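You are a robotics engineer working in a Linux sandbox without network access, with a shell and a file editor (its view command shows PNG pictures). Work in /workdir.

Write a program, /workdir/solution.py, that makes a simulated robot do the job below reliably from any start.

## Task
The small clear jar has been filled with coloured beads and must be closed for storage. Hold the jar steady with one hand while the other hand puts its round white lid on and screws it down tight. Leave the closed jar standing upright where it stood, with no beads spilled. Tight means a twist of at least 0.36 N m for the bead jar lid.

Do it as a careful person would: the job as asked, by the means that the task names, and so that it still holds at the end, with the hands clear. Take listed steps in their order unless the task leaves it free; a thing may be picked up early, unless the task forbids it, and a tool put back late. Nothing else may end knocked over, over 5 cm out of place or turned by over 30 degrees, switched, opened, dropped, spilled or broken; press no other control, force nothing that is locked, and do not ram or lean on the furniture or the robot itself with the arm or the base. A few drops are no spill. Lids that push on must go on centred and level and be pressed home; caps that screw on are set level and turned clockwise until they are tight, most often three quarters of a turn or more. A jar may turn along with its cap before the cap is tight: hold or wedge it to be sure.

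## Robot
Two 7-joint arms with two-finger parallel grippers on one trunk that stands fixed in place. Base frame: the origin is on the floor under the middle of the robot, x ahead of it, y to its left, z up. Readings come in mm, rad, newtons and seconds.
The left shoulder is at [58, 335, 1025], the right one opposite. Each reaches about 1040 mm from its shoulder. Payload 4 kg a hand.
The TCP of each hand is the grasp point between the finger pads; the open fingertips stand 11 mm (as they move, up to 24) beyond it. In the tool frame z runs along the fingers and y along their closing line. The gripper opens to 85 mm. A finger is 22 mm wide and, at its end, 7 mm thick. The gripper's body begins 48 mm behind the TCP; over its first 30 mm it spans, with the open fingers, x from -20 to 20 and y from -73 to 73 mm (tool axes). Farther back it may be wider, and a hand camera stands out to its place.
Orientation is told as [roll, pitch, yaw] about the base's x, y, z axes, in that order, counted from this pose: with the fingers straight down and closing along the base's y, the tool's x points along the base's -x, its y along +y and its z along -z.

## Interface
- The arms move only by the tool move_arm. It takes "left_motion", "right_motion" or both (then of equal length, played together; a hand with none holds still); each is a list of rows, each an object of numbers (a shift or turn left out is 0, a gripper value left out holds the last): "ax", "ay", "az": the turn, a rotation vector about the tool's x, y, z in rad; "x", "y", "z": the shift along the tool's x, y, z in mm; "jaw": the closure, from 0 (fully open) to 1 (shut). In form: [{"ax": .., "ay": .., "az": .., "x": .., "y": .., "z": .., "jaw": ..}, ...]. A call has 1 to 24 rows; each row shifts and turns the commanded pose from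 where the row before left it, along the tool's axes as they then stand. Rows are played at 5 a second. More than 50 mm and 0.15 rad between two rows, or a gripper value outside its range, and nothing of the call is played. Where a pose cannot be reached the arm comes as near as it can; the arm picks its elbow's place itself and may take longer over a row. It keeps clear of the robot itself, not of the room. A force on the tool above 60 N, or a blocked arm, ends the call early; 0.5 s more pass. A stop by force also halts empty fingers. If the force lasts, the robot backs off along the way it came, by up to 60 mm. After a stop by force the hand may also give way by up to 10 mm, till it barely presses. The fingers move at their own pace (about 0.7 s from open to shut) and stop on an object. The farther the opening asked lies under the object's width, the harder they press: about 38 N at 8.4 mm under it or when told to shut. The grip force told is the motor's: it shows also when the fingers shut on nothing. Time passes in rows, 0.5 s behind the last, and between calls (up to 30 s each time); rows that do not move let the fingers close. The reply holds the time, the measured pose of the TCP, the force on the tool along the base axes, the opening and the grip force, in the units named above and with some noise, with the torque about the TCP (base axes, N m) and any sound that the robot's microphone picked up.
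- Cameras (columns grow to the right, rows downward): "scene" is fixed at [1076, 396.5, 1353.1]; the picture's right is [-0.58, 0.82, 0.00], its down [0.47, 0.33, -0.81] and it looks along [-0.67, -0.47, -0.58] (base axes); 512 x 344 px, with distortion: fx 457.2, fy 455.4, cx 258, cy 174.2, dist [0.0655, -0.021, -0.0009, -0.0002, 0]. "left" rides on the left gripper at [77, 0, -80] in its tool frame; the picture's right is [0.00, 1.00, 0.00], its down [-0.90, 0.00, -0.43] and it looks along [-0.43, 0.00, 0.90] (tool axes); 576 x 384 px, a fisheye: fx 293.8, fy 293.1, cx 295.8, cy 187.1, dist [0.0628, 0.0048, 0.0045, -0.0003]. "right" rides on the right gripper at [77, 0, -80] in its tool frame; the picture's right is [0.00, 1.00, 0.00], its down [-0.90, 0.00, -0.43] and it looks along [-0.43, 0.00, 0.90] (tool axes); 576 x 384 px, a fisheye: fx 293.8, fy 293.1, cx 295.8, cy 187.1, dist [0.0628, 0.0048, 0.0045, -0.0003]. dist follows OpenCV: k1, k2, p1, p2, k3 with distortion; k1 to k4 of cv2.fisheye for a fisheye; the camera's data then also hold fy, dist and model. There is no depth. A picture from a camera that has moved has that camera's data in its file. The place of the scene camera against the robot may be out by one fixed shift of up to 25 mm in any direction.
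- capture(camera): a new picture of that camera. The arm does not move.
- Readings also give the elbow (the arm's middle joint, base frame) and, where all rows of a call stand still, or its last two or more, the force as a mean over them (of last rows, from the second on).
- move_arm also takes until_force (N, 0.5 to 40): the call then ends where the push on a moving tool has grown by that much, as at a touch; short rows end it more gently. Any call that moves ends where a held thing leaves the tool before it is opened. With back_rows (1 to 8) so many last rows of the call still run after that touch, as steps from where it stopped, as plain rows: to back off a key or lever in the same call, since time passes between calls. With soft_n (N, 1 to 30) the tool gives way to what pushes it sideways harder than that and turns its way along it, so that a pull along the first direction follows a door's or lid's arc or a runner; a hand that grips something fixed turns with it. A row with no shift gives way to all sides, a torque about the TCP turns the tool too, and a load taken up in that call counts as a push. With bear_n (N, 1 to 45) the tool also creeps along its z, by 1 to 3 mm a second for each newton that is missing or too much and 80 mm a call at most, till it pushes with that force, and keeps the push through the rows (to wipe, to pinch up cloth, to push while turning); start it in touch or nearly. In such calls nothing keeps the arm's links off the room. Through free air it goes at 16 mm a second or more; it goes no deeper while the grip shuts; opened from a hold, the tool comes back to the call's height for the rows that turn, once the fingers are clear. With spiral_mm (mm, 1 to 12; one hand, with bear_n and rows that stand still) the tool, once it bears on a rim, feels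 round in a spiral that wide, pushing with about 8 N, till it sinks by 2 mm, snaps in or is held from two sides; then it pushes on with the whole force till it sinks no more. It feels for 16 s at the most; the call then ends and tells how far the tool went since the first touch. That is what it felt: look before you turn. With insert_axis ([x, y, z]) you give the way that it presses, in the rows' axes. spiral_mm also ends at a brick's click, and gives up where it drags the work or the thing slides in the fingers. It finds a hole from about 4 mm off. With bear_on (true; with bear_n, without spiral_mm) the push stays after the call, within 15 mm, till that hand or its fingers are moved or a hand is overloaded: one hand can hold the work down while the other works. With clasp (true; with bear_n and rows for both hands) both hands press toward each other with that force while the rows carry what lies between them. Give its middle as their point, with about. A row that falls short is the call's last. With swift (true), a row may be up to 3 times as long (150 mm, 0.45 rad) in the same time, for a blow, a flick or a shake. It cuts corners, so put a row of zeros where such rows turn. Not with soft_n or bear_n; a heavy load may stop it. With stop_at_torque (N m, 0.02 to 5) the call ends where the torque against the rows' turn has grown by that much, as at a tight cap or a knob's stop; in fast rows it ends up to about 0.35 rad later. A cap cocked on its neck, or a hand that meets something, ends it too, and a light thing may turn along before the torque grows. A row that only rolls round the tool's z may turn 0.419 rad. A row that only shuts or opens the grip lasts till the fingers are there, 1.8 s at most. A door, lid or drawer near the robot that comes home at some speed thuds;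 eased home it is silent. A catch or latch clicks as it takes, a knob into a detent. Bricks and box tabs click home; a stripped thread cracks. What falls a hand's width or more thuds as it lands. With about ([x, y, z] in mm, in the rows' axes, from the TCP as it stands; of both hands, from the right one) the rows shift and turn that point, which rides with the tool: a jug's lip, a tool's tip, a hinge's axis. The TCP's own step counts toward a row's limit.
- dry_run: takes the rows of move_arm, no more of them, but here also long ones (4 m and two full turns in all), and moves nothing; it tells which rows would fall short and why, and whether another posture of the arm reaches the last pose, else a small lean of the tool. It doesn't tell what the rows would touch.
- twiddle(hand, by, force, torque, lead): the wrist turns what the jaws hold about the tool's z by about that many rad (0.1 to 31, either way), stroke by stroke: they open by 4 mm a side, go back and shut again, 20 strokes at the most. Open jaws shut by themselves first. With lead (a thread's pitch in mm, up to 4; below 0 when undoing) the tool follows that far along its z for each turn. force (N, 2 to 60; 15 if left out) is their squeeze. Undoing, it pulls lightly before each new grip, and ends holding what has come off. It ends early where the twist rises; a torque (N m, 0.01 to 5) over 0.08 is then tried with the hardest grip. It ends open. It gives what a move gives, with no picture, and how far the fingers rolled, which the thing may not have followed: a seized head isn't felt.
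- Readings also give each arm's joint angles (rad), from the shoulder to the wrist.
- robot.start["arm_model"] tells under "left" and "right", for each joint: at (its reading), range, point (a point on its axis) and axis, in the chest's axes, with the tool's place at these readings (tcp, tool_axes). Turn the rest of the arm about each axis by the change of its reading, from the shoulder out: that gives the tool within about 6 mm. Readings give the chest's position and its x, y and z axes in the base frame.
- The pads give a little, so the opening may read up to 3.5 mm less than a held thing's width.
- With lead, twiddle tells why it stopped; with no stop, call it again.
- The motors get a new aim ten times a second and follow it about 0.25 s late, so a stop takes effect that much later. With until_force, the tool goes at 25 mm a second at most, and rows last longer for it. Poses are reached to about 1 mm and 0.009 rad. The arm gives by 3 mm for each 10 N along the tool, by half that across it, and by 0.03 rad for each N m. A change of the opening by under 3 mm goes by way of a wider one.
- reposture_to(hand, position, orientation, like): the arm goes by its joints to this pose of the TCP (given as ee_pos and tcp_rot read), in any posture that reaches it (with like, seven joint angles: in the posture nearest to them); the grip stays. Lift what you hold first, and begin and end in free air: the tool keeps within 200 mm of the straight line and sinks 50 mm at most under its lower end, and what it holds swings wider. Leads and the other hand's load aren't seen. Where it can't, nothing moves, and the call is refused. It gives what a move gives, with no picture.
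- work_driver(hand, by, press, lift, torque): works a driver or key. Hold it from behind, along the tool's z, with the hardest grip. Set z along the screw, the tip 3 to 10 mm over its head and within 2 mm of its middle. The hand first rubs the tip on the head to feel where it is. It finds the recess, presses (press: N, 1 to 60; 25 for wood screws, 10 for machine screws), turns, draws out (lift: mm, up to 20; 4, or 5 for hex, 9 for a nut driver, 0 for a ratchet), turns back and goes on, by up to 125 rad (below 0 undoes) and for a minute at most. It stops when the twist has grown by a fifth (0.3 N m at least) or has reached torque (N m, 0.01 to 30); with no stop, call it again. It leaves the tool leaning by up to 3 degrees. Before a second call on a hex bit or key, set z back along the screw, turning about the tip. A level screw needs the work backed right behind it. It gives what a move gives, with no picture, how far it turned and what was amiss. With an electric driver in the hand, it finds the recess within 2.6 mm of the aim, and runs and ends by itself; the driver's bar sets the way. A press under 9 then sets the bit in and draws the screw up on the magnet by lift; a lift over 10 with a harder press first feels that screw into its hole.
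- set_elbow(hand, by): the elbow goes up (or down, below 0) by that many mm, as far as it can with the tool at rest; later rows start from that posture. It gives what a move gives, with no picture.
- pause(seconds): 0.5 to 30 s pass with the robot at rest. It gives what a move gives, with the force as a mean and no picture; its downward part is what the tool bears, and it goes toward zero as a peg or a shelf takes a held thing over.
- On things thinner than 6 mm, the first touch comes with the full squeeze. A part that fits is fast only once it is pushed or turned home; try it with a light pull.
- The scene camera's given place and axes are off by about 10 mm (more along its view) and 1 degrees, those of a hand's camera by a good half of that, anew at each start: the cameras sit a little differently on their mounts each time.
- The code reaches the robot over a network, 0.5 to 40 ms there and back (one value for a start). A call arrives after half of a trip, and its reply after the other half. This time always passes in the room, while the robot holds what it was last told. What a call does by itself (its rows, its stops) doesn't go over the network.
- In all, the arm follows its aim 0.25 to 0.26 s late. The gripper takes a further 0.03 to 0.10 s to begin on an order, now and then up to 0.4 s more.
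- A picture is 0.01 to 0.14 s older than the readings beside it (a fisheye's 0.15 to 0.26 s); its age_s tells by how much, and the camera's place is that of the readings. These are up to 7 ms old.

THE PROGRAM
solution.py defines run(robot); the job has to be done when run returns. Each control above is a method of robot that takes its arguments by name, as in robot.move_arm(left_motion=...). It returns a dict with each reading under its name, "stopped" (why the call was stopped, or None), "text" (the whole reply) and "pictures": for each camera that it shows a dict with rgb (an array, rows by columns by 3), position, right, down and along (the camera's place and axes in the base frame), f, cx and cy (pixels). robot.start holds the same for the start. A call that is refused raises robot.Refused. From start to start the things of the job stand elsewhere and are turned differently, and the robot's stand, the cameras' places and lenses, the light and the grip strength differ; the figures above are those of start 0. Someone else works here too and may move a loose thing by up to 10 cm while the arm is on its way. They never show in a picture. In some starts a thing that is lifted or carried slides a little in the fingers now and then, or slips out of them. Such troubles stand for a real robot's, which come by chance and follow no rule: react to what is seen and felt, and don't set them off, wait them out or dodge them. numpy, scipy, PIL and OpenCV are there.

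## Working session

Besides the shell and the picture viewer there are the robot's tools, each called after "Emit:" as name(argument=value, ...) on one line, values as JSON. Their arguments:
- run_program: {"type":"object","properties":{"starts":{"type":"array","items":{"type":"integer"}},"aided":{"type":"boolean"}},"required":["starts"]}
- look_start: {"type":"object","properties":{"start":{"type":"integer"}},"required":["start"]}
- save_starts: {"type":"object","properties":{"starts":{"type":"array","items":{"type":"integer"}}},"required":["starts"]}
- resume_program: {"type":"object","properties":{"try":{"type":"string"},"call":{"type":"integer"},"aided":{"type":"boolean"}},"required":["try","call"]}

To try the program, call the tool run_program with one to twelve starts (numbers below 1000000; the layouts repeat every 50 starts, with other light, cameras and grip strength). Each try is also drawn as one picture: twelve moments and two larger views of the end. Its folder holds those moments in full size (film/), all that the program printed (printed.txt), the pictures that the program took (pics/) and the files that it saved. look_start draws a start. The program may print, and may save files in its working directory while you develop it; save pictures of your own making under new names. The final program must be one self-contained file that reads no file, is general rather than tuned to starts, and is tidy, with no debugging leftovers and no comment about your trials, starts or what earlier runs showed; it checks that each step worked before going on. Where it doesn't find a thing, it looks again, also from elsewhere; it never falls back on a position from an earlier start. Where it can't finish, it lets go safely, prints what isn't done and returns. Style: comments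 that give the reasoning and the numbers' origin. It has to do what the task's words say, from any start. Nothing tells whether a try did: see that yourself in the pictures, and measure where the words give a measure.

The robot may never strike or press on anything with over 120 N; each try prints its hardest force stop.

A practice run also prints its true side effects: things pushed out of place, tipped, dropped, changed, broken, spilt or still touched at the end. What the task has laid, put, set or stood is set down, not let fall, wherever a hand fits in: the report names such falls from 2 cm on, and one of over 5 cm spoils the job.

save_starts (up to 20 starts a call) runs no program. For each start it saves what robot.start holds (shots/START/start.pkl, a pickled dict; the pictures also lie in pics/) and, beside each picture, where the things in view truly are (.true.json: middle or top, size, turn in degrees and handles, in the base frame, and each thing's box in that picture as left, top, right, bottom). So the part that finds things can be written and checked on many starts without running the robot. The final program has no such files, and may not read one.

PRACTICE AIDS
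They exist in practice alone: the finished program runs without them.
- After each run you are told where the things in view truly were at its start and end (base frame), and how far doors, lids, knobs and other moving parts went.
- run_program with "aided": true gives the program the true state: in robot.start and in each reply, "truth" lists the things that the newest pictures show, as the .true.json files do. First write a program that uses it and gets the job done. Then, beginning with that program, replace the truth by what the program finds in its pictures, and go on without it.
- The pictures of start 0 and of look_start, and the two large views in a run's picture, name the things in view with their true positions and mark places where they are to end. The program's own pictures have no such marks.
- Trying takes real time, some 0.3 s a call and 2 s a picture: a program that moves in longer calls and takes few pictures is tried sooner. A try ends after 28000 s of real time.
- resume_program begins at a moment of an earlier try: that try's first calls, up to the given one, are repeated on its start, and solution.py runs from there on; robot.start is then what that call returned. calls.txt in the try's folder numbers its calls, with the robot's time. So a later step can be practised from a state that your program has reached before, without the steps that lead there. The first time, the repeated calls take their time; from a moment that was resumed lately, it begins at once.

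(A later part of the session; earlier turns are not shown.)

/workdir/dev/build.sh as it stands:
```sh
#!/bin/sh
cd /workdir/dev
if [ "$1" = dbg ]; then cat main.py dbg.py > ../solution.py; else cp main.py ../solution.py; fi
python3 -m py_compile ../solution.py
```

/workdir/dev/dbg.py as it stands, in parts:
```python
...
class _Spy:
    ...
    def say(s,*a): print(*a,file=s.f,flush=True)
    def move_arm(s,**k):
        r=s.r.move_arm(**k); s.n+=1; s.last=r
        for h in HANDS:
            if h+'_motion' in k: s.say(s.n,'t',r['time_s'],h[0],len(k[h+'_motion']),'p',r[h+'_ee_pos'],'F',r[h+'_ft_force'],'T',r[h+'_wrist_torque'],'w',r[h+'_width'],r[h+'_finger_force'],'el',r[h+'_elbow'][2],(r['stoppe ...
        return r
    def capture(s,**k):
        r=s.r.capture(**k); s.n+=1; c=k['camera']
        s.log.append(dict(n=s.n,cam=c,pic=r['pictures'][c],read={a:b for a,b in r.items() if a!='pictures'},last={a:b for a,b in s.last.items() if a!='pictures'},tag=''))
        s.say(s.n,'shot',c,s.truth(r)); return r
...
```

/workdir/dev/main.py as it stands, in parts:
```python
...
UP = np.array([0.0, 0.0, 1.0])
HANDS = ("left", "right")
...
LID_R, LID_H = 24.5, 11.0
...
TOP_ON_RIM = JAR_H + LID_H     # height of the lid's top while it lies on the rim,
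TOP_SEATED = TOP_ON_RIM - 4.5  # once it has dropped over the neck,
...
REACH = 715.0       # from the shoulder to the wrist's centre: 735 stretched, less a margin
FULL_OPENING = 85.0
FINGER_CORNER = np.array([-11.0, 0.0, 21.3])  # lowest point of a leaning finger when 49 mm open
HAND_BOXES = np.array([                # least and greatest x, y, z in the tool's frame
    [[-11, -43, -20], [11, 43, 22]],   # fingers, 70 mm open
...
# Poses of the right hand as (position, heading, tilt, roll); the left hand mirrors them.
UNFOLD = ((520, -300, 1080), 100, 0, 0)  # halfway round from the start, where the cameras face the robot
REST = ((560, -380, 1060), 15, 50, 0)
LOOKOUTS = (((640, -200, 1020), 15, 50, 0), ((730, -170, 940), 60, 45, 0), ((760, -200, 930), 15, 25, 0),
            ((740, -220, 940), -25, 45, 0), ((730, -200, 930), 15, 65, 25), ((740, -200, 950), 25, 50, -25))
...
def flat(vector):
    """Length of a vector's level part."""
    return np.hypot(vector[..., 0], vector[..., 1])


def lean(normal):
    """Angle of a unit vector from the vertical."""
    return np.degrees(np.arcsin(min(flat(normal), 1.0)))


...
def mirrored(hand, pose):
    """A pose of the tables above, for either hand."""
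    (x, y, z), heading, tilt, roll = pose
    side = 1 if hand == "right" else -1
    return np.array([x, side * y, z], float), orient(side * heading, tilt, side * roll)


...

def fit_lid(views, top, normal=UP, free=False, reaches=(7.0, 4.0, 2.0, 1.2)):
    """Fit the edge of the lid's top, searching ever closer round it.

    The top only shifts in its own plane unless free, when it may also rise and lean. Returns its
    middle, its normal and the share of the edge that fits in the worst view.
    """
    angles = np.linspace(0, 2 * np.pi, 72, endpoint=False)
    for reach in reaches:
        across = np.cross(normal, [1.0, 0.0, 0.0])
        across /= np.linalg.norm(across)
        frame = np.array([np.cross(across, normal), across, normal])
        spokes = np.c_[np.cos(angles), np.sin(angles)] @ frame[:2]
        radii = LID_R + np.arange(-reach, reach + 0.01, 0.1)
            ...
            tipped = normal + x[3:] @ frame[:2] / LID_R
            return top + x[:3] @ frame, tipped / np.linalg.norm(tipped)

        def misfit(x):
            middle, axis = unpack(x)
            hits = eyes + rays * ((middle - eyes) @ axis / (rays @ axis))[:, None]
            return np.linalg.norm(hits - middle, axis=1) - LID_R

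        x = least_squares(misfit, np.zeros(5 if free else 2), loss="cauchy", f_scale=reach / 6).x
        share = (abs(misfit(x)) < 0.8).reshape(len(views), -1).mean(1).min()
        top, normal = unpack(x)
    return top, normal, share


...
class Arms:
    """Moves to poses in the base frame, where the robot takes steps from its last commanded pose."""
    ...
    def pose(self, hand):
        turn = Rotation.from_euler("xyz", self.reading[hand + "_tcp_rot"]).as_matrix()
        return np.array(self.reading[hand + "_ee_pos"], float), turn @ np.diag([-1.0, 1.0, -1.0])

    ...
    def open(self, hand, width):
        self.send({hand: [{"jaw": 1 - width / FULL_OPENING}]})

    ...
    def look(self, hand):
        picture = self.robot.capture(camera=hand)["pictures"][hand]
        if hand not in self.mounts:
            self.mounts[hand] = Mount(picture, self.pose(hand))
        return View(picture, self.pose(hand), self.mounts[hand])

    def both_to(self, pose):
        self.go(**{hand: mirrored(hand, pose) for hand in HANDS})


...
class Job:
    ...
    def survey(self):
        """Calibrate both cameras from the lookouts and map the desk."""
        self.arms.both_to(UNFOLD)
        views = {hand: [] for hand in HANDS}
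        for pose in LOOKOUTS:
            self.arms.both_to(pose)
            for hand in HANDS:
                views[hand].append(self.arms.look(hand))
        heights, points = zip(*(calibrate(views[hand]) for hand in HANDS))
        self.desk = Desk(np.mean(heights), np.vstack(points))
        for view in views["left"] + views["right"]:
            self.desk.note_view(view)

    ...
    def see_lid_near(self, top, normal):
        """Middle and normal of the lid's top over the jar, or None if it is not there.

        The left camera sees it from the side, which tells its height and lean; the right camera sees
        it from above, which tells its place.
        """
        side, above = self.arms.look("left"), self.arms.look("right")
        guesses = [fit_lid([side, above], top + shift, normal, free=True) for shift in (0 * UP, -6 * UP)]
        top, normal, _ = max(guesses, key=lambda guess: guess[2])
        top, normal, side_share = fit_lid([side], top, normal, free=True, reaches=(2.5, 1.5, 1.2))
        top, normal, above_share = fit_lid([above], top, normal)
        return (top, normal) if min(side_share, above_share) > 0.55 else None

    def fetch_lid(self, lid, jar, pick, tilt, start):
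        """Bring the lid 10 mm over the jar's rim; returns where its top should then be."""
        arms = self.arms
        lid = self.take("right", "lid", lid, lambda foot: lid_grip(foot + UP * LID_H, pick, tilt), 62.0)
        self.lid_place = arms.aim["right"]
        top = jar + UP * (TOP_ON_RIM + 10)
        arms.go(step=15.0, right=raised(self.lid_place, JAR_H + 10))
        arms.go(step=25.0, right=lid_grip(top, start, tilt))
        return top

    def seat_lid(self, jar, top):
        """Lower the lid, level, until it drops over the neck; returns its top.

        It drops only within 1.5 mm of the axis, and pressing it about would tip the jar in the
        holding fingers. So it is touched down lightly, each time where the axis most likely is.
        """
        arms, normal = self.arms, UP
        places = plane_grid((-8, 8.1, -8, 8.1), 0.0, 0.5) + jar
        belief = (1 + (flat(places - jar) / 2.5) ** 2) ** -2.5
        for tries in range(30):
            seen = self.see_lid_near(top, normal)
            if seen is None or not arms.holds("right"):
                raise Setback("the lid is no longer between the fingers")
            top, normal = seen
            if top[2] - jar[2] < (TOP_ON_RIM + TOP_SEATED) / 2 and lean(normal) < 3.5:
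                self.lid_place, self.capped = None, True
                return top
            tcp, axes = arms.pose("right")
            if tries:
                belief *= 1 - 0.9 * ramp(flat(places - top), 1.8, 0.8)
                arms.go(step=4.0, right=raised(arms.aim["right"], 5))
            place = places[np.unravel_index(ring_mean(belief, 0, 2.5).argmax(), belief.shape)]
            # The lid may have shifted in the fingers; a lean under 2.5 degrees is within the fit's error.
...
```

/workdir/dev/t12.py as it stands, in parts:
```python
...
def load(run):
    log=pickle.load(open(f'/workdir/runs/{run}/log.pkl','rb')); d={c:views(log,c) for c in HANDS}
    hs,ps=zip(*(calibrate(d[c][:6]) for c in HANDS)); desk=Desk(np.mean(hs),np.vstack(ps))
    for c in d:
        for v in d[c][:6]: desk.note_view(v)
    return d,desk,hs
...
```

```bash
cd /workdir && grep -h TOUCH runs/012_start*/trace.txt runs/011_start0/trace.txt | cut -c1-200; sed -n '/hold_jar/,/seat_lid/p' runs/012_start4/trace.txt | cut -c1-220
```

```text
32 t 43.5 l 11 p [791.1, 100.9, 837.7] F [0.7, 0.0, 0.5] T [-0.01, -0.04, -0.01] w 45.6 26.4 el 1208.7 stopped in row 8 (left hand): TOUCH 
61 t 92.8 r 18 p [799.9, 91.6, 881.7] F [-0.4, 0.1, 1.4] T [-0.01, 0.0, -0.01] w 49.1 26.2 el 1184.3 stopped in row 12 (right hand): TOUCH 
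151 t 213.2 l 11 p [894.3, 152.1, 836.8] F [0.6, 0.5, 0.6] T [-0.04, 0.01, 0.02] w 46.2 26.1 el 1184.2 stopped in row 9 (left hand): TOUCH 
32 t 44.1 l 11 p [771.4, 161.8, 834.2] F [0.1, 0.2, 0.8] T [0.0, 0.02, -0.01] w 45.9 40.8 el 1207.2 stopped in row 10 (left hand): TOUCH 
63 t 94.4 r 18 p [778.5, 153.3, 879.6] F [0.1, 0.9, 1.5] T [0.02, 0.0, 0.0] w 49.2 41.9 el 1082.7 stopped in row 11 (right hand): TOUCH 
146 t 203.9 l 11 p [921.6, 251.0, 834.6] F [-0.2, -0.1, 0.9] T [-0.05, -0.01, -0.01] w 45.7 42.0 el 1165.3 stopped in row 10 (left hand): TOUCH 
44 t 64.7 r 18 p [711.9, 220.5, 882.1] F [-0.7, -1.2, 0.9] T [0.01, 0.04, 0.03] w 49.3 39.4 el 1128.1 stopped in row 12 (right hand): TOUCH 
32 t 44.5 r 11 p [792.3, 95.8, 835.2] F [-1.3, -0.2, 0.8] T [-0.04, 0.0, -0.01] w 45.8 26.0 el 1169.0 stopped in row 9 (right hand): TOUCH 
61 t 93.6 r 18 p [798.0, 92.2, 881.7] F [0.7, -0.6, 0.2] T [0.07, 0.01, 0.0] w 49.2 26.1 el 1180.9 stopped in row 10 (right hand): TOUCH 
66 t 98.9 r 18 p [797.5, 93.5, 876.7] F [0.4, 0.1, 1.2] T [0.08, 0.07, 0.01] w 49.2 26.0 el 1179.9 stopped in row 14 (right hand): TOUCH 
149 t 210.3 r 11 p [862.2, 124.8, 834.0] F [0.1, 0.7, 0.2] T [0.02, -0.02, 0.03] w 46.6 26.4 el 1148.1 stopped in row 10 (right hand): TOUCH 
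44 t 61.5 r 18 p [758.9, -38.2, 881.3] F [0.0, -0.4, 1.5] T [0.0, 0.0, 0.0] w 48.4 34.9 el 1200.7 stopped in row 8 (right hand): TOUCH 
49 t 66.2 r 18 p [758.1, -38.8, 881.5] F [-0.8, -0.2, 0.2] T [-0.01, -0.03, 0.01] w 48.4 34.2 el 1203.5 stopped in row 10 (right hand): TOUCH 
54 t 71.4 r 18 p [758.6, -39.6, 876.8] F [-1.5, -0.5, 0.5] T [0.0, -0.07, 0.01] w 48.4 34.5 el 1200.0 stopped in row 13 (right hand): TOUCH 
32 t 43.4 l 11 p [791.1, 62.7, 834.7] F [-0.2, 0.5, 0.4] T [0.02, -0.03, 0.01] w 46.4 41.5 el 1197.9 stopped in row 9 (left hand): TOUCH 
61 t 90.5 r 18 p [797.0, 49.7, 877.3] F [1.2, 0.2, -2.1] T [-0.04, -0.06, 0.01] w 49.1 41.2 el 1192.6 stopped in row 8 (right hand): TOUCH 
151 t 207.8 l 11 p [898.4, 61.4, 837.3] F [0.2, 0.9, 2.2] T [-0.01, 0.0, -0.02] w 46.6 41.1 el 1162.7 stopped in row 8 (left hand): TOUCH 
32 t 44.1 l 11 p [792.6, 6.5, 844.0] F [0.2, 0.1, 0.5] T [0.0, 0.0, 0.04] w 45.3 23.7 el 1200.8 stopped in row 3 (left hand): TOUCH 
35 t 49.2 l 11 p [770.4, 161.5, 834.7] F [0.0, -0.3, 1.4] T [0.05, 0.01, -0.02] w 46.2 25.9 el 1221.5 stopped in row 9 (left hand): TOUCH 
64 t 101.5 r 18 p [774.2, 151.8, 875.1] F [0.4, 0.1, 0.5] T [0.02, -0.04, -0.04] w 49.0 25.7 el 1069.4 stopped in row 15 (right hand): TOUCH 
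147 t 214.8 l 11 p [921.4, 256.5, 835.5] F [-0.3, -0.1, 1.1] T [0.0, 0.01, 0.03] w 45.8 25.6 el 1171.9 stopped in row 9 (left hand): TOUCH 
   >> hold_jar [array([800.94,  95.71, 799.88]), np.float64(-80.0), np.float64(68.0)] -> [800.63  99.89 799.88] 0.2s
50 t 76.8 r 2 p [558.9, -380.7, 1060.2] F [0.4, 0.6, 0.8] T [0.0, 0.0, 0.0] w 62.6 0.1 el 1442.8  
51 t 80.0 r 13 p [864.1, -44.7, 904.2] F [1.1, -0.3, 0.0] T [0.05, 0.0, -0.01] w 62.6 0.1 el 1213.4  
52 shot right jar[801.0, 100.0, 828.0] y-127.0 t0 lid[870.0, -40.0, 805.0] y-90.0 t0
      fit 1 [869.72 -39.88 810.88] [0. 0.] 1.0
   >> see ['lid'] -> (np.float32(1.4285715), array([869.72, -39.88, 799.88])) 0.0s
53 t 81.1 r 2 p [866.3, -46.6, 890.3] F [0.3, 0.1, 0.0] T [-0.02, -0.02, -0.02] w 62.6 0.1 el 1202.1  
54 t 84.6 r 15 p [865.1, -46.0, 825.2] F [0.0, 0.0, 0.1] T [0.03, -0.01, -0.01] w 62.6 0.1 el 1173.9  
55 t 86.2 r 2 p [865.1, -46.0, 825.3] F [-0.4, 0.5, 0.3] T [0.0, -0.01, 0.01] w 49.2 26.8 el 1173.9  
56 t 87.9 r 6 p [865.4, -45.7, 890.5] F [0.0, -0.5, -0.4] T [0.02, 0.02, 0.01] w 49.2 26.2 el 1203.7  
57 t 90.0 r 8 p [797.6, 92.7, 890.8] F [0.2, 0.4, -0.1] T [0.0, -0.03, -0.04] w 49.2 26.3 el 1187.1  
58 shot left jar[801.0, 100.0, 828.0] y-127.0 t0 lid[800.0, 99.0, 871.0] y-68.0 t1
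59 shot right jar[801.0, 100.0, 828.0] y-127.0 t0 lid[800.0, 99.0, 871.0] y-68.0 t1
      fit 2 [800.5   99.5  875.75] [ 0.03 -0.91] 0.81
      fit 2 [800.5   99.5  875.75] [-0.02 -0.88] 0.82
      fit 1 [800.54  97.46 874.25] [-0.57  0.85] 0.89
      fit 1 [800.68  99.87 874.22] [-0.57  0.85] 1.0
   >> see_lid_near [array([800.63,  99.89, 876.88]), array([0., 0., 1.])] -> (array([800.68,  99.87, 874.22]), array([-0.01,  0.01,  1.  ])) 0.1s
60 t 91.0 r 2 p [797.3, 92.7, 887.9] F [0.3, -0.2, 0.4] T [0.03, 0.0, 0.0] w 49.2 25.6 el 1189.1  
61 t 93.6 r 18 p [798.0, 92.2, 881.7] F [0.7, -0.6, 0.2] T [0.07, 0.01, 0.0] w 49.2 26.1 el 1180.9 stopped in row 10 (right hand): TOUCH 
62 shot left jar[801.0, 100.0, 828.0] y-127.0 t0 lid[801.0, 99.0, 862.0] y-68.0 t1
63 shot right jar[801.0, 100.0, 828.0] y-127.0 t0 lid[801.0, 99.0, 862.0] y-68.0 t1
      fit 2 [800.99  98.69 867.4 ] [ 0.15 -0.79] 0.86
      fit 2 [801.49  98.91 866.24] [ 6.   -2.95] 0.75
      fit 1 [800.81  97.24 866.16] [-0.85  0.28] 0.92
      fit 1 [800.91  99.23 866.15] [-0.85  0.28] 1.0
   >> see_lid_near [array([801.08,  99.37, 865.12]), array([-0.01,  0.01,  1.  ])] -> (array([800.91,  99.23, 866.15]), array([-0.01,  0.  ,  1.  ])) 0.1s
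64 t 94.8 r 3 p [797.8, 92.1, 886.0] F [0.4, -0.4, 0.4] T [0.02, 0.02, 0.0] w 49.2 26.0 el 1181.6  
65 t 95.7 r 2 p [797.9, 93.0, 885.7] F [-0.3, 0.2, -0.1] T [-0.01, 0.0, 0.01] w 49.2 26.6 el 1182.9  
66 t 98.9 r 18 p [797.5, 93.5, 876.7] F [0.4, 0.1, 1.2] T [0.08, 0.07, 0.01] w 49.2 26.0 el 1179.9 stopped in row 14 (right hand): TOUCH 
67 shot left jar[801.0, 100.0, 828.0] y-127.0 t1 lid[800.0, 100.0, 857.0] y-68.0 t1
68 shot right jar[801.0, 100.0, 828.0] y-127.0 t1 lid[800.0, 100.0, 857.0] y-68.0 t1
      fit 2 [800.1  100.02 862.53] [-1.13 -1.29] 0.92
      fit 2 [800.07 100.03 862.53] [-1.25 -1.28] 0.92
      fit 1 [800.55  98.8  861.28] [-0.35  0.24] 0.88
      fit 1 [800.39 100.5  861.27] [-0.35  0.24] 1.0
   >> see_lid_near [array([800.39, 100.53, 861.15]), array([-0.01,  0.  ,  1.  ])] -> (array([800.39, 100.5 , 861.27]), array([-0.01,  0.  ,  1.  ])) 0.1s
   >> seat_lid [array([800.63,  99.89, 799.88]), array([800.63,  99.89, 876.88])] -> [800.39 100.5  861.27] 0.3s
```

```bash
cd /workdir && for s in 1 2 3 5 6 8; do echo == $s; sed -n '/hold_jar/,/seat_lid/p' runs/012_start$s/trace.txt | grep -E "shot right|fit [12]|TOUCH|hold_jar| w 4[89]" | cut -c1-150; done
```

```text
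== 1
   >> hold_jar [array([807.83,  98.47, 801.12]), np.float64(-80.0), np.float64(68.0)] -> [802.77  98.44 801.11] 0.2s
52 shot right jar[803.0, 98.0, 828.0] y-30.0 t0 lid[870.0, -90.0, 805.0] y-90.0 t0
      fit 1 [870.58 -90.01 812.12] [0. 0.] 1.0
55 t 84.7 r 2 p [866.4, -95.6, 825.5] F [-0.2, 0.0, 0.7] T [0.03, -0.01, 0.01] w 49.1 26.6 el 1187.1  
56 t 86.4 r 6 p [866.0, -95.4, 890.9] F [-0.2, -0.4, 0.3] T [0.0, -0.01, -0.01] w 49.1 26.3 el 1217.6  
57 t 88.7 r 9 p [799.1, 93.0, 892.2] F [-0.6, -0.4, 0.3] T [-0.03, -0.01, 0.04] w 49.1 26.6 el 1187.7  
59 shot right jar[803.0, 98.0, 828.0] y-30.0 t0 lid[802.0, 99.0, 872.0] y-72.0 t0
      fit 2 [801.98  99.3  876.49] [-0.26 -0.96] 0.79
      fit 2 [801.99  99.31 876.48] [-0.05 -0.96] 0.85
      fit 1 [802.64  96.7  874.7 ] [-0.09  1.31] 0.92
      fit 1 [802.47  99.89 874.63] [-0.09  1.31] 0.82
60 t 89.8 r 2 p [798.7, 92.7, 889.8] F [0.1, 0.4, 0.3] T [0.01, -0.02, -0.02] w 49.1 26.5 el 1187.7  
61 t 92.8 r 18 p [799.9, 91.6, 881.7] F [-0.4, 0.1, 1.4] T [-0.01, 0.0, -0.01] w 49.1 26.2 el 1184.3 stopped in row 12 (right hand): TOUCH 
63 shot right jar[803.0, 98.0, 828.0] y-30.0 t0 lid[802.0, 97.0, 862.0] y-72.0 t0
      fit 2 [802.98  98.03 865.25] [ 0.69 -0.8 ] 0.76
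      fit 2 [802.97  98.02 865.24] [ 0.62 -0.74] 0.75
      fit 1 [802.35  96.76 864.12] [-0.34  0.17] 0.89
      fit 1 [803.25  98.34 864.12] [-0.34  0.17] 0.93
== 2
   >> hold_jar [array([779.22, 159.91, 800.33]), np.float64(-80.0), np.float64(68.0)] -> [782.6  159.9  800.33] 0.2s
54 shot right jar[782.0, 160.0, 828.0] y141.0 t0 lid[870.0, -40.0, 805.0] y-90.0 t0
      fit 1 [870.14 -38.82 811.33] [0. 0.] 1.0
57 t 86.4 r 2 p [865.0, -44.2, 823.7] F [0.6, 0.1, -0.2] T [-0.05, 0.04, 0.02] w 49.2 41.3 el 1067.1  
58 t 88.1 r 6 p [865.7, -44.0, 889.1] F [-0.4, 0.4, -0.2] T [0.03, -0.02, -0.01] w 49.2 41.7 el 1103.7  
59 t 90.6 r 10 p [781.5, 152.7, 889.7] F [0.1, 0.2, 0.1] T [0.03, 0.0, 0.0] w 49.2 41.3 el 1090.4  
61 shot right jar[782.0, 160.0, 828.0] y141.0 t0 lid[784.0, 159.0, 872.0] y-72.0 t0
      fit 2 [784.86 159.38 875.41] [-0.05 -1.37] 0.85
      fit 2 [784.85 159.38 875.4 ] [-0.14 -1.35] 0.9
      fit 1 [785.39 157.29 873.64] [0.04 1.06] 0.9
      fit 1 [785.1  160.18 873.59] [0.04 1.06] 0.78
62 t 91.6 r 2 p [779.6, 153.3, 884.9] F [-1.0, -0.3, 0.6] T [0.01, -0.03, -0.01] w 49.2 41.6 el 1090.5  
63 t 94.4 r 18 p [778.5, 153.3, 879.6] F [0.1, 0.9, 1.5] T [0.02, 0.0, 0.0] w 49.2 41.9 el 1082.7 stopped in row 11 (right hand): TOUCH 
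65 shot right jar[782.0, 160.0, 828.0] y141.0 t0 lid[781.0, 160.0, 861.0] y-72.0 t0
      fit 2 [781.83 159.97 865.42] [ 0.08 -1.52] 0.86
      fit 2 [781.83 159.97 865.43] [ 0.14 -1.4 ] 0.88
      fit 1 [782.21 158.13 863.37] [0.19 0.99] 0.96
      fit 1 [782.14 160.85 863.32] [0.19 0.99] 0.68
== 3
   >> hold_jar [array([714.29, 227.5 , 800.48]), np.float64(-85.0), np.float64(69.0)] -> [714.06 227.1  800.49] 0.2s
35 shot right jar[713.0, 228.0, 828.0] y-108.0 t0 lid[770.0, -90.0, 805.0] y-90.0 t0
      fit 1 [769.69 -90.7  811.48] [0. 0.] 1.0
38 t 55.6 r 2 p [765.1, -95.5, 826.3] F [0.5, 0.7, 3.3] T [-0.04, 0.04, 0.0] w 49.3 39.2 el 1165.9  
39 t 57.4 r 6 p [765.8, -95.9, 891.7] F [-0.2, 0.0, 0.4] T [0.02, 0.0, 0.03] w 49.3 39.4 el 1199.9  
40 t 60.7 r 14 p [711.2, 221.1, 891.6] F [-0.4, -0.2, -0.5] T [-0.01, -0.02, 0.0] w 49.3 39.5 el 1130.4  
42 shot right jar[713.0, 228.0, 828.0] y-108.0 t0 lid[714.0, 228.0, 871.0] y-71.0 t0
      fit 2 [714.15 228.34 873.37] [-0.17  1.21] 0.89
      fit 2 [714.19 228.36 873.38] [0.36 1.49] 0.89
      fit 1 [714.71 228.85 873.65] [0.69 1.47] 0.93
      fit 1 [714.06 228.24 873.67] [0.69 1.47] 1.0
43 t 61.8 r 2 p [711.2, 220.9, 889.5] F [-0.2, 0.9, -0.7] T [0.0, 0.0, -0.02] w 49.3 39.0 el 1128.1  
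44 t 64.7 r 18 p [711.9, 220.5, 882.1] F [-0.7, -1.2, 0.9] T [0.01, 0.04, 0.03] w 49.3 39.4 el 1128.1 stopped in row 12 (right hand): TOUCH 
46 shot right jar[713.0, 228.0, 828.0] y-108.0 t0 lid[714.0, 227.0, 861.0] y-71.0 t0
      fit 2 [714.86 227.88 863.67] [0.6  1.94] 0.88
      fit 2 [714.88 227.89 863.67] [0.85 1.96] 0.93
      fit 1 [714.88 228.89 864.48] [1.08 1.03] 0.9
      fit 1 [714.8  227.48 864.51] [1.08 1.03] 0.93
== 5
   >> hold_jar [array([761.8 , -36.78, 799.57]), np.float64(-80.0), np.float64(80.0)] -> [760.23 -32.99 799.57] 0.2s
35 shot right jar[759.0, -34.0, 828.0] y-89.0 t0 lid[870.0, -140.0, 805.0] y-90.0 t0
      fit 1 [ 870.46 -139.17  810.57] [0. 0.] 1.0
38 t 54.1 r 2 p [866.1, -144.8, 825.0] F [-1.0, -0.6, -0.1] T [-0.03, 0.02, 0.01] w 48.4 34.0 el 1138.7  
39 t 55.9 r 6 p [866.7, -143.7, 890.2] F [-0.2, 0.0, -0.4] T [-0.01, 0.0, 0.0] w 48.4 34.1 el 1160.2  
40 t 58.1 r 8 p [758.8, -39.4, 890.5] F [0.7, 0.4, 0.0] T [0.0, 0.0, 0.01] w 48.4 34.3 el 1204.4  
42 shot right jar[759.0, -34.0, 828.0] y-89.0 t0 lid[760.0, -33.0, 871.0] y-71.0 t0
      fit 2 [760.35 -33.13 875.87] [0.94 1.02] 0.75
      fit 2 [760.44 -33.08 875.81] [1.29 1.4 ] 0.69
      fit 1 [759.01 -33.66 875.72] [-0.74  0.87] 0.97
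      fit 1 [760.35 -33.1  875.73] [-0.74  0.87] 0.94
43 t 59.3 r 3 p [758.7, -38.4, 885.5] F [0.5, 0.6, 0.5] T [-0.01, -0.01, 0.02] w 48.4 34.2 el 1204.9  
44 t 61.5 r 18 p [758.9, -38.2, 881.3] F [0.0, -0.4, 1.5] T [0.0, 0.0, 0.0] w 48.4 34.9 el 1200.7 stopped in row 8 (right hand): TOUCH 
46 shot right jar[759.0, -34.0, 828.0] y-89.0 t0 lid[760.0, -32.0, 862.0] y-71.0 t0
      fit 2 [760.37 -32.08 866.99] [ 1.01 -0.35] 0.81
      fit 2 [760.37 -32.05 866.95] [ 0.9  -0.21] 0.74
      fit 1 [759.52 -33.23 865.87] [-0.08  0.7 ] 0.99
      fit 1 [760.62 -31.77 865.85] [-0.08  0.7 ] 0.99
47 t 62.6 r 3 p [758.6, -37.5, 886.6] F [0.4, 0.5, -0.2] T [0.01, 0.01, 0.01] w 48.4 34.4 el 1205.2  
48 t 63.6 r 2 p [758.6, -38.7, 886.3] F [-0.4, -0.3, -0.7] T [0.01, -0.01, -0.04] w 48.4 34.8 el 1204.4  
49 t 66.2 r 18 p [758.1, -38.8, 881.5] F [-0.8, -0.2, 0.2] T [-0.01, -0.03, 0.01] w 48.4 34.2 el 1203.5 stopped in row 10 (right hand): TOUCH 
51 shot right jar[759.0, -34.0, 828.0] y-89.0 t0 lid[759.0, -33.0, 862.0] y-71.0 t0
      fit 2 [759.93 -32.53 866.58] [1.37 0.2 ] 0.61
      fit 2 [759.94 -32.5  866.53] [1.44 0.34] 0.65
      fit 1 [758.49 -33.52 865.64] [-0.93  0.91] 0.97
      fit 1 [760.01 -32.38 865.65] [-0.93  0.91] 0.94
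52 t 67.3 r 3 p [757.1, -39.2, 886.2] F [0.6, -0.1, 0.5] T [0.01, -0.01, 0.01] w 48.4 34.3 el 1206.7  
53 t 68.3 r 2 p [757.1, -39.2, 886.1] F [-1.4, 1.2, -1.6] T [0.02, -0.03, -0.01] w 48.4 34.1 el 1206.7  
54 t 71.4 r 18 p [758.6, -39.6, 876.8] F [-1.5, -0.5, 0.5] T [0.0, -0.07, 0.01] w 48.4 34.5 el 1200.0 stopped in row 13 (right hand): TOUCH 
56 shot right jar[760.0, -34.0, 828.0] y-89.0 t0 lid[760.0, -34.0, 857.0] y-71.0 t0
      fit 2 [759.86 -33.53 862.2 ] [ 0.29 -0.64] 0.79
      fit 2 [759.85 -33.53 862.24] [ 0.23 -0.66] 0.79
      fit 1 [759.24 -34.62 860.83] [-0.6   1.02] 0.96
      fit 1 [760.36 -33.16 860.82] [-0.6   1.02] 0.97
== 6
   >> hold_jar [array([804.6 ,  58.5 , 800.13]), np.float64(-80.0), np.float64(68.0)] -> [798.78  57.79 800.14] 0.2s
52 shot right jar[801.0, 59.0, 828.0] y-35.0 t0 lid[870.0, -90.0, 805.0] y-90.0 t0
      fit 1 [869.37 -90.82 811.13] [0. 0.] 1.0
55 t 83.4 r 2 p [864.8, -97.5, 823.9] F [-0.3, -0.8, 0.3] T [0.0, -0.02, 0.0] w 49.1 40.8 el 1179.5  
56 t 85.2 r 6 p [865.9, -99.6, 889.2] F [0.3, -0.3, -1.1] T [0.0, -0.01, 0.01] w 49.1 41.3 el 1207.9  
57 t 87.3 r 8 p [796.3, 50.6, 888.9] F [-0.8, -0.3, 1.1] T [-0.04, 0.01, -0.01] w 49.1 41.1 el 1198.5  
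59 shot right jar[801.0, 59.0, 828.0] y-35.0 t0 lid[800.0, 59.0, 871.0] y-72.0 t0
      fit 2 [798.77  58.35 875.56] [-2.38  0.39] 0.71
      fit 2 [798.76  58.35 875.56] [-2.52  0.35] 0.72
      fit 1 [800.24  59.43 876.16] [0.23 0.25] 0.93
      fit 1 [798.9   58.23 876.17] [0.23 0.25] 1.0
60 t 88.5 r 3 p [797.2, 49.7, 882.4] F [0.8, -0.6, 0.3] T [0.06, -0.01, -0.02] w 49.1 41.8 el 1193.8  
61 t 90.5 r 18 p [797.0, 49.7, 877.3] F [1.2, 0.2, -2.1] T [-0.04, -0.06, 0.01] w 49.1 41.2 el 1192.6 stopped in row 8 (right hand): TOUCH 
63 shot right jar[801.0, 58.0, 830.0] y-35.0 t0 lid[801.0, 58.0, 859.0] y-72.0 t0
      fit 2 [799.39  57.37 863.49] [-4.18 -1.06] 0.74
      fit 2 [799.4   57.36 863.5 ] [-4.23 -1.1 ] 0.72
      fit 1 [801.27  58.12 863.68] [-0.17  0.02] 0.93
      fit 1 [799.65  57.41 863.68] [-0.17  0.02] 1.0
== 8
   >> hold_jar [array([781.47, 161.41, 799.63]), np.float64(-80.0), np.float64(68.0)] -> [777.76 159.15 799.63] 0.2s
55 shot right jar[778.0, 160.0, 828.0] y-51.0 t0 lid[870.0, -40.0, 805.0] y-90.0 t0
      fit 1 [869.97 -41.44 810.63] [0. 0.] 1.0
58 t 92.6 r 2 p [864.6, -46.7, 824.0] F [0.7, 0.3, -0.2] T [-0.01, 0.01, -0.04] w 49.0 24.9 el 1049.0  
59 t 94.3 r 6 p [863.6, -47.8, 890.2] F [-0.2, -0.2, 0.2] T [-0.02, -0.01, -0.02] w 49.0 25.7 el 1092.3  
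60 t 96.8 r 10 p [774.8, 150.5, 890.6] F [0.4, 0.1, -0.2] T [0.03, 0.0, 0.01] w 49.0 25.4 el 1081.9  
62 shot right jar[778.0, 161.0, 828.0] y-51.0 t0 lid[778.0, 158.0, 872.0] y-72.0 t0
      fit 2 [778.13 157.85 875.42] [-2.42  1.89] 0.88
      fit 2 [778.17 157.88 875.37] [-2.38  2.07] 0.9
      fit 1 [780.01 154.95 874.54] [0.53 0.78] 0.97
      fit 1 [778.4  157.84 874.51] [0.53 0.78] 0.96
63 t 97.9 r 2 p [773.6, 150.1, 886.4] F [0.3, 0.7, 0.2] T [0.02, 0.02, -0.02] w 49.0 25.5 el 1081.7  
64 t 101.5 r 18 p [774.2, 151.8, 875.1] F [0.4, 0.1, 0.5] T [0.02, -0.04, -0.04] w 49.0 25.7 el 1069.4 stopped in row 15 (right hand): TOUCH 
66 shot right jar[778.0, 160.0, 828.0] y-51.0 t0 lid[778.0, 160.0, 857.0] y-72.0 t0
      fit 2 [777.21 158.97 860.16] [-4.53  0.64] 0.82
      fit 2 [777.26 158.94 860.2 ] [-4.41  0.43] 0.78
      fit 1 [779.59 156.58 858.92] [ 0.62 -0.07] 0.97
      fit 1 [777.78 159.05 858.94] [ 0.62 -0.07] 0.97
```

```bash
cd /workdir && sed -n '/^4[4-9] /,/^75 /p' runs/012_start6/trace.txt | cut -c1-200; python3 -c "
import pickle,numpy as np
for r in (1,2,3,4,5,6,8):
  L=pickle.load(open('runs/012_start%d/log.pkl'%r,'rb'))
  print(r,[e['last']['left_ee_pos']+e['last']['left_ft_force'] for e in L if e['cam']=='left' and e['last']['left_width']<50])
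"
```

```text
44 t 64.2 l 2 p [559.5, 379.1, 1056.4] F [-0.4, 0.0, 0.1] T [0.0, 0.0, 0.02] w 70.0 0.0 el 1444.2  
45 t 67.3 l 12 p [799.2, 64.1, 905.3] F [-0.1, 0.3, -0.3] T [-0.01, 0.01, -0.03] w 70.0 0.1 el 1136.6  
46 shot left jar[800.0, 59.0, 828.0] y-35.0 t0 lid[870.0, -90.0, 805.0] y-90.0 t0
   >> see ['jar'] -> (np.float32(3.381454), array([801.38,  60.29, 800.13])) 0.1s
47 t 68.3 l 2 p [800.1, 67.6, 889.0] F [-0.1, 0.5, -0.9] T [0.01, -0.01, -0.02] w 70.0 0.0 el 1124.7  
48 t 71.8 l 15 p [798.5, 70.3, 826.3] F [0.0, 0.2, -0.1] T [-0.02, 0.03, 0.0] w 70.0 0.0 el 1078.7  
49 t 73.2 l 2 p [798.5, 70.3, 826.5] F [0.0, 0.0, -0.5] T [0.01, -0.03, 0.03] w 47.0 40.9 el 1078.7  
   >> hold_jar [array([804.6 ,  58.5 , 800.13]), np.float64(-80.0), np.float64(68.0)] -> [798.78  57.79 800.14] 0.2s
50 t 74.3 r 2 p [561.5, -382.1, 1061.5] F [-0.1, -0.5, 0.0] T [-0.02, 0.01, -0.01] w 62.5 0.1 el 1443.0  
51 t 77.6 r 13 p [866.6, -93.9, 904.2] F [-0.1, 0.1, 0.3] T [0.03, 0.03, 0.04] w 62.5 0.1 el 1210.7  
52 shot right jar[801.0, 59.0, 828.0] y-35.0 t0 lid[870.0, -90.0, 805.0] y-90.0 t0
      fit 1 [869.37 -90.82 811.13] [0. 0.] 1.0
   >> see ['lid'] -> (np.float32(1.4285715), array([869.37, -90.82, 800.13])) 0.1s
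53 t 78.6 r 2 p [866.7, -96.0, 889.8] F [0.3, 0.0, 0.6] T [0.0, 0.02, -0.01] w 62.5 0.0 el 1207.8  
54 t 82.1 r 15 p [864.8, -97.7, 823.6] F [0.0, 0.4, -0.1] T [0.04, 0.03, 0.01] w 62.5 0.0 el 1177.7  
55 t 83.4 r 2 p [864.8, -97.5, 823.9] F [-0.3, -0.8, 0.3] T [0.0, -0.02, 0.0] w 49.1 40.8 el 1179.5  
56 t 85.2 r 6 p [865.9, -99.6, 889.2] F [0.3, -0.3, -1.1] T [0.0, -0.01, 0.01] w 49.1 41.3 el 1207.9  
57 t 87.3 r 8 p [796.3, 50.6, 888.9] F [-0.8, -0.3, 1.1] T [-0.04, 0.01, -0.01] w 49.1 41.1 el 1198.5  
58 shot left jar[801.0, 59.0, 828.0] y-35.0 t0 lid[800.0, 59.0, 871.0] y-72.0 t0
59 shot right jar[801.0, 59.0, 828.0] y-35.0 t0 lid[800.0, 59.0, 871.0] y-72.0 t0
      fit 2 [798.77  58.35 875.56] [-2.38  0.39] 0.71
      fit 2 [798.76  58.35 875.56] [-2.52  0.35] 0.72
      fit 1 [800.24  59.43 876.16] [0.23 0.25] 0.93
      fit 1 [798.9   58.23 876.17] [0.23 0.25] 1.0
   >> see_lid_near [array([798.78,  57.79, 877.14]), array([0., 0., 1.])] -> (array([798.9 ,  58.23, 876.17]), array([0., 0., 1.])) 0.1s
60 t 88.5 r 3 p [797.2, 49.7, 882.4] F [0.8, -0.6, 0.3] T [0.06, -0.01, -0.02] w 49.1 41.8 el 1193.8  
61 t 90.5 r 18 p [797.0, 49.7, 877.3] F [1.2, 0.2, -2.1] T [-0.04, -0.06, 0.01] w 49.1 41.2 el 1192.6 stopped in row 8 (right hand): TOUCH 
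62 shot left jar[801.0, 58.0, 830.0] y-35.0 t0 lid[801.0, 58.0, 859.0] y-72.0 t0
63 shot right jar[801.0, 58.0, 830.0] y-35.0 t0 lid[801.0, 58.0, 859.0] y-72.0 t0
      fit 2 [799.39  57.37 863.49] [-4.18 -1.06] 0.74
      fit 2 [799.4   57.36 863.5 ] [-4.23 -1.1 ] 0.72
      fit 1 [801.27  58.12 863.68] [-0.17  0.02] 0.93
      fit 1 [799.65  57.41 863.68] [-0.17  0.02] 1.0
   >> see_lid_near [array([799.61,  57.31, 864.56]), array([0., 0., 1.])] -> (array([799.65,  57.41, 863.68]), array([-0.,  0.,  1.])) 0.1s
   >> seat_lid [array([798.78,  57.79, 800.14]), array([798.78,  57.79, 877.14])] -> [799.65  57.41 863.68] 0.2s
64 t 91.8 r 2 p [797.3, 49.8, 880.0] F [0.2, -0.1, -0.5] T [0.0, 0.02, 0.01] w 59.4 0.0 el 1195.7  
65 t 92.7 r 2 p [797.3, 49.7, 879.8] F [-0.2, -0.5, -0.2] T [0.03, -0.03, -0.01] w 59.4 0.1 el 1195.7  
66 t 94.3 r 2 p [797.7, 50.1, 880.1] F [0.0, 0.3, 2.5] T [-0.02, 0.01, 0.0] w 49.3 41.6 el 1196.7  
67 t 95.5 r 3 p [797.0, 51.0, 880.1] F [0.1, 0.6, 2.4] T [-0.06, -0.03, 0.0] w 49.3 41.6 el 1217.3  
      twist -0.00 0.01 [799.65  57.46 863.36] [ 0.1 -0.1 -0.3] [798.4  69.8 826.5]
68 t 96.6 r 3 p [795.9, 51.0, 880.3] F [-0.7, -0.1, 2.4] T [-0.03, -0.02, 0.06] w 49.3 41.2 el 1236.2  
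      twist 0.06 -0.02 [799.67  57.55 863.03] [1.  0.6 0. ] [798.4  69.9 826.5]
69 t 97.7 r 3 p [795.2, 52.4, 880.0] F [0.4, 1.4, 2.9] T [-0.03, -0.01, -0.01] w 49.3 41.6 el 1244.1  
      twist -0.01 -0.05 [799.56  57.53 862.7 ] [ 0.   0.1 -0.5] [798.4  69.9 826.5]
70 t 98.8 r 3 p [793.7, 52.5, 880.3] F [-0.8, 0.4, 2.2] T [0.02, 0.03, 0.02] w 49.3 41.6 el 1248.3  
      twist 0.01 -0.02 [799.62  57.74 862.45] [ 1.4 -0.5  0.5] [798.4  69.8 826.5]
71 t 99.9 r 3 p [794.2, 53.5, 880.2] F [-1.2, 0.3, 3.1] T [-0.07, 0.03, 0.03] w 49.3 41.7 el 1238.6  
      twist 0.02 0.02 [799.5   57.8  862.09] [-0.6 -0.4 -0.1] [798.4  69.7 826.5]
72 t 101.1 r 2 p [793.1, 54.8, 877.6] F [0.4, 0.0, 0.0] T [-0.03, -0.01, -0.01] w 59.5 0.2 el 1241.4  
73 t 103.0 r 7 p [797.1, 52.0, 879.6] F [0.5, 0.1, -0.2] T [-0.01, -0.03, -0.02] w 59.5 0.0 el 1196.0  
74 t 104.6 r 2 p [797.4, 51.7, 880.0] F [0.9, 0.2, 1.9] T [0.04, -0.05, 0.02] w 48.8 41.4 el 1195.0  
75 t 105.8 r 3 p [796.3, 51.8, 879.9] F [-1.1, 0.6, 0.9] T [0.05, -0.01, 0.03] w 48.8 41.4 el 1216.9  
1 [[800.6, 108.7, 828.2, -1.2, -0.3, -0.6], [800.6, 108.7, 828.2, 0.8, 1.1, -0.4]]
2 [[780.0, 170.7, 827.9, 0.4, 0.8, 0.3], [780.0, 170.6, 827.9, 0.2, -0.1, -0.6]]
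3 [[712.1, 239.8, 827.0, 0.4, -0.6, 2.2], [712.1, 239.8, 827.0, -0.6, 0.3, 2.2]]
4 [[799.1, 110.5, 826.5, -1.0, -0.2, -0.3], [799.1, 110.5, 826.5, 0.2, 0.1, 0.4], [799.1, 110.3, 826.6, -1.2, -1.5, -0.3]]
5 [[757.6, -25.0, 826.4, -0.1, -0.2, -0.5], [757.6, -25.1, 826.4, -0.6, 0.8, 0.0], [757.5, -25.1, 826.4, -0.8, 0.7, -0.3], [757.9, -24.6, 826.4, 1.1, 1.5, -0.6]]
6 [[798.5, 69.7, 826.7, 0.2, 0.2, 0.0], [798.8, 69.0, 828.6, -1.8, -1.4, 2.0]]
8 [[776.3, 167.9, 825.9, 0.1, -0.3, 0.5], [776.3, 167.6, 826.0, 0.0, -0.3, 0.2]]
```

```bash
cd /workdir
cat > /tmp/tail.py <<'E'

def run(robot):
    a=Arms(robot)
    np.set_printoptions(precision=2,suppress=True,linewidth=200)
    def rp(hand,pose,like):
        p,R=pose
        rot=Rotation.from_matrix(R@np.diag([-1.,1,-1])).as_euler('xyz')
        try:
            a.reading=robot.reposture_to(hand=hand,position=p.tolist(),orientation=rot.tolist(),like=like)
            print(hand,a.reading['time_s'],a.reading['stopped'],a.reading[hand+'_joint angles'],a.reading[hand+'_ee_pos'],[l for l in a.reading['text'].split('\n') if not l.startswith(('time_s','left_','right_','chest'))])
            a.aim[hand]=pose
        except robot.Refused as e: print('refused',hand,e)
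    for h in HANDS: rp(h,mirrored(h,REST),[0,0.2,0,2.0,0,0,0])
    a.both_to(LOOKOUTS[0])
    print(a.reading['left_joint angles'],a.reading['right_joint angles'],a.reading['left_ee_pos'],a.reading['right_ee_pos'])
    print(robot.dry_run(right_motion=[{'z':50}])['text'])
    print(robot.dry_run(right_motion=[{'z':50},{'z':500}])['text'])
E
cat dev/main.py /tmp/tail.py > solution.py
```

```text
(no output)
```

Emit:
run_program(starts=[3,7,5,9], aided=true)

```text
start 3: the program ran to its end; ended at 17 s after 5 calls; force stops 0; side effects: none; picture: runs/013_start3/film.png
truly, at the start (base frame, mm): bead jar middle [714.0, 228.0, 828.0], turned -107.0 degrees; bead jar lid middle [770.0, -90.0, 805.0], turned -90.0 degrees
truly, at the end (base frame, mm): bead jar middle [714.0, 228.0, 828.0], turned -107.0 degrees; bead jar lid middle [770.0, -90.0, 805.0], turned -90.0 degrees; grey ink pad lid middle [929.0, -122.0, 820.0], turned 2.0 degrees; grey ink pad middle [929.0, -122.0, 814.0], turned 2.0 degrees
left 9.9 None [-1.332, 0.229, -1.089, 2.08, -0.902, 0.314, 1.379] [560.4, 380.1, 1060.0] []
right 15.0 None [-1.356, 0.236, -1.121, 2.086, -0.899, 0.3, 1.379] [560.0, -379.7, 1060.6] []
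[-0.019, 0.312, -0.26, 1.988, -0.874, -0.03, 0.956] [-0.056, 0.318, -0.312, 1.995, -0.932, -0.058, 1.021] [641.3, 200.1, 1020.8] [640.5, -199.1, 1019.4]
every row is in reach
right hand would fall short: row 2 (row 2: joint 4 at its end (1 is at the shoulder); short by 68.0 mm and 0.0 rad; no clear posture reaches the last pose from here)

start 7: the program ran to its end; ended at 17 s after 6 calls; force stops 0; side effects: none; picture: runs/013_start7/film.png
truly, at the start (base frame, mm): bead jar middle [892.0, -122.0, 828.0], turned -24.0 degrees
truly, at the end (base frame, mm): bead jar middle [892.0, -122.0, 828.0], turned -24.0 degrees; bead jar lid middle [820.0, -140.0, 805.0], turned -90.0 degrees; grey ink pad lid middle [979.0, -172.0, 820.0], turned 2.0 degrees; grey ink pad middle [979.0, -172.0, 814.0], turned 2.0 degrees
left 4.1 None [-1.339, 0.229, -1.1, 2.082, -0.897, 0.307, 1.367] [560.1, 380.3, 1059.9] []
right 14.0 None [-1.353, 0.234, -1.117, 2.087, -0.901, 0.3, 1.382] [559.6, -379.9, 1059.7] []
[0.019, 0.305, -0.225, 1.993, -0.871, -0.031, 0.937] [0.003, 0.305, -0.237, 1.993, -0.96, -0.031, 1.03] [639.3, 197.3, 1021.3] [638.8, -200.6, 1020.1]
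every row is in reach
right hand would fall short: row 2 (row 2: joint 4 at its end (1 is at the shoulder); short by 62.0 mm and 0.0 rad; no clear posture reaches the last pose from here)

start 5: the program ran to its end; ended at 12 s after 5 calls; force stops 0; side effects: none; picture: runs/013_start5/film.png
truly, at the start (base frame, mm): bead jar middle [759.0, -34.0, 828.0], turned -90.0 degrees
truly, at the end (base frame, mm): bead jar middle [759.0, -34.0, 828.0], turned -90.0 degrees; bead jar lid middle [870.0, -140.0, 805.0], turned -90.0 degrees; grey ink pad lid middle [1029.0, -172.0, 820.0], turned 2.0 degrees; grey ink pad middle [1029.0, -172.0, 814.0], turned 2.0 degrees
left 4.7 None [-1.354, 0.236, -1.121, 2.087, -0.892, 0.297, 1.365] [559.7, 379.9, 1059.6] []
right 9.7 None [-1.365, 0.239, -1.134, 2.084, -0.866, 0.297, 1.347] [559.7, -380.5, 1060.4] []
[-0.031, 0.311, -0.278, 1.995, -0.894, -0.044, 0.974] [-0.023, 0.312, -0.265, 1.991, -0.873, -0.037, 0.958] [639.6, 200.7, 1020.4] [641.0, -200.7, 1020.3]
every row is in reach
right hand would fall short: row 2 (row 2: joint 4 at its end (1 is at the shoulder); short by 68.0 mm and 0.0 rad; no clear posture reaches the last pose from here)

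start 9: the program ran to its end; ended at 13 s after 5 calls; force stops 0; side effects: none; picture: runs/013_start9/film.png
truly, at the start (base frame, mm): bead jar middle [889.0, -139.0, 828.0], turned -119.0 degrees
truly, at the end (base frame, mm): bead jar middle [889.0, -139.0, 828.0], turned -119.0 degrees; bead jar lid middle [820.0, -140.0, 805.0], turned -90.0 degrees; grey ink pad lid middle [979.0, -172.0, 820.0], turned 2.0 degrees; grey ink pad middle [979.0, -172.0, 814.0], turned 2.0 degrees
left 6.0 None [-1.337, 0.229, -1.098, 2.082, -0.892, 0.309, 1.367] [560.0, 379.8, 1059.9] []
right 10.6 None [-1.353, 0.236, -1.115, 2.082, -0.878, 0.305, 1.354] [560.0, -380.2, 1060.0] []
[-0.007, 0.309, -0.25, 1.993, -0.873, -0.033, 0.953] [-0.021, 0.307, -0.262, 1.991, -0.852, -0.03, 0.93] [639.9, 199.6, 1020.1] [639.6, -200.2, 1021.2]
every row is in reach
right hand would fall short: row 2 (row 2: joint 4 at its end (1 is at the shoulder); short by 68.0 mm and 0.0 rad; no clear posture reaches the last pose from here)
```

```bash
cd /workdir && cp dev/main.py dev/main_v1.py && python3 - <<'E'
import re
p='dev/main.py'; s=open(p).read()
def rep(a,b):
    global s
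    assert s.count(a)==1,(s.count(a),a)
    s=s.replace(a,b)
rep('''UNFOLD = ((520, -300, 1080), 100, 0, 0)  # halfway round from the start, where the cameras face the robot
REST = ((560, -380, 1060), 15, 50, 0)
''','''REST = ((640, -360, 1060), 0, 45, 0)
REST_JOINTS = [0.0, 0.3, 0.0, 1.9, 0.0, 0.2, 0.0]  # rad; elbow up, and every rolling joint in mid-range
''')
rep('''def fit_lid(views, top, normal=UP, free=False, reaches=(7.0, 4.0, 2.0, 1.2)):''','''def fit_lid(views, top, normal=UP, freedom=2, reaches=(7.0, 4.0, 2.0, 1.2)):''')
rep('''    The top only shifts in its own plane unless free, when it may also rise and lean. Returns its
    middle, its normal and the share of the edge that fits in the worst view.''','''    With a freedom of 2 the top only shifts in its own plane, with 3 it may also rise, and with 5 also
    lean. Returns its middle, its normal and the share of the edge that fits in the worst view.''')
rep("np.zeros(5 if free else 2)","np.zeros(freedom)")
rep('''    def both_to(self, pose):''','''    def settle(self, hand):
        """Go to the rest by the joints, in a posture that leaves all of them room for the work."""
        tcp, axes = mirrored(hand, REST)
        angles = Rotation.from_matrix(axes @ POINTING_DOWN).as_euler("xyz")
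        self.reading = self.robot.reposture_to(hand=hand, position=tcp.tolist(), orientation=angles.tolist(),
                                               like=REST_JOINTS)
        self.aim[hand] = self.pose(hand)

    def both_to(self, pose):''')
rep("turn @ np.diag([-1.0, 1.0, -1.0])","turn @ POINTING_DOWN")
rep('''FULL_OPENING = 85.0
''','''FULL_OPENING = 85.0
POINTING_DOWN = np.diag([-1.0, 1.0, -1.0])    # the tool's axes when its orientation reads zero
''')
rep('''        self.arms.both_to(UNFOLD)
''','''        for hand in HANDS:
            self.arms.settle(hand)
''')
rep('''        guesses = [fit_lid([side, above], top + shift, normal, free=True) for shift in (0 * UP, -6 * UP)]
        top, normal, _ = max(guesses, key=lambda guess: guess[2])
        top, normal, side_share = fit_lid([side], top, normal, free=True, reaches=(2.5, 1.5, 1.2))
        top, normal, above_share = fit_lid([above], top, normal)
        return (top, normal) if min(side_share, above_share) > 0.55 else None
''','''        guesses = [fit_lid([side, above], top + shift, normal, 5) for shift in (0 * UP, -6 * UP)]
        top, normal, _ = max(guesses, key=lambda guess: guess[2])
        top, normal, side_share = fit_lid([side], top, normal, 5, reaches=(2.5, 1.5, 1.2))
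        top, normal, above_share = fit_lid([above], top, normal, 3)
        top = top - above.tool @ self.range_error
        print("inhand", (top - above.tcp) @ above.tool - self.offset0, top - above.tcp - above.tool @ self.offset0, file=open("x.txt", "a"))
        return (top, normal) if min(side_share, above_share) > 0.55 else None
''')
rep('''        self.lid_place = arms.aim["right"]
''','''        self.lid_place = arms.aim["right"]
        view = arms.look("right")
        known, ranged = (fit_lid([view], lid + UP * LID_H, UP, freedom)[0] for freedom in (2, 3))
        self.range_error = (ranged - known) @ view.tool
        self.offset0 = (known - view.tcp) @ view.tool
''')
rep('''        belief = (1 + (flat(places - jar) / 2.5) ** 2) ** -2.5
''','''        belief = (1 + (flat(places - jar) / 2.5) ** 2) ** -2.5
        held_at = arms.pose("left")[0]
''')
rep('''            if top[2] - jar[2] < (TOP_ON_RIM + TOP_SEATED) / 2 and lean(normal) < 3.5:''','''            height = top[2] - jar[2] - max(arms.pose("left")[0][2] - held_at[2], 0.0)
            if height < (TOP_ON_RIM + TOP_SEATED) / 2 and lean(normal) < 3.5:''')
open(p,'w').write(s)
p='dev/dbg.py'; s=open(p).read()
rep('''    def capture(s,**k):''','''    def reposture_to(s,**k):
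        r=s.r.reposture_to(**k); s.n+=1; s.last=r; h=k['hand']; s.say(s.n,'t',r['time_s'],'reposture',h,r[h+'_ee_pos'],r[h+'_joint angles'],r['stopped']); return r
    def capture(s,**k):''')
rep("'el',r[h+'_elbow'][2],","'j',np.round(r[h+'_joint angles'],1)[[0,2,4,6]],")
open(p,'w').write(s)
E
dev/build.sh dbg
```

```text
(no output)
```

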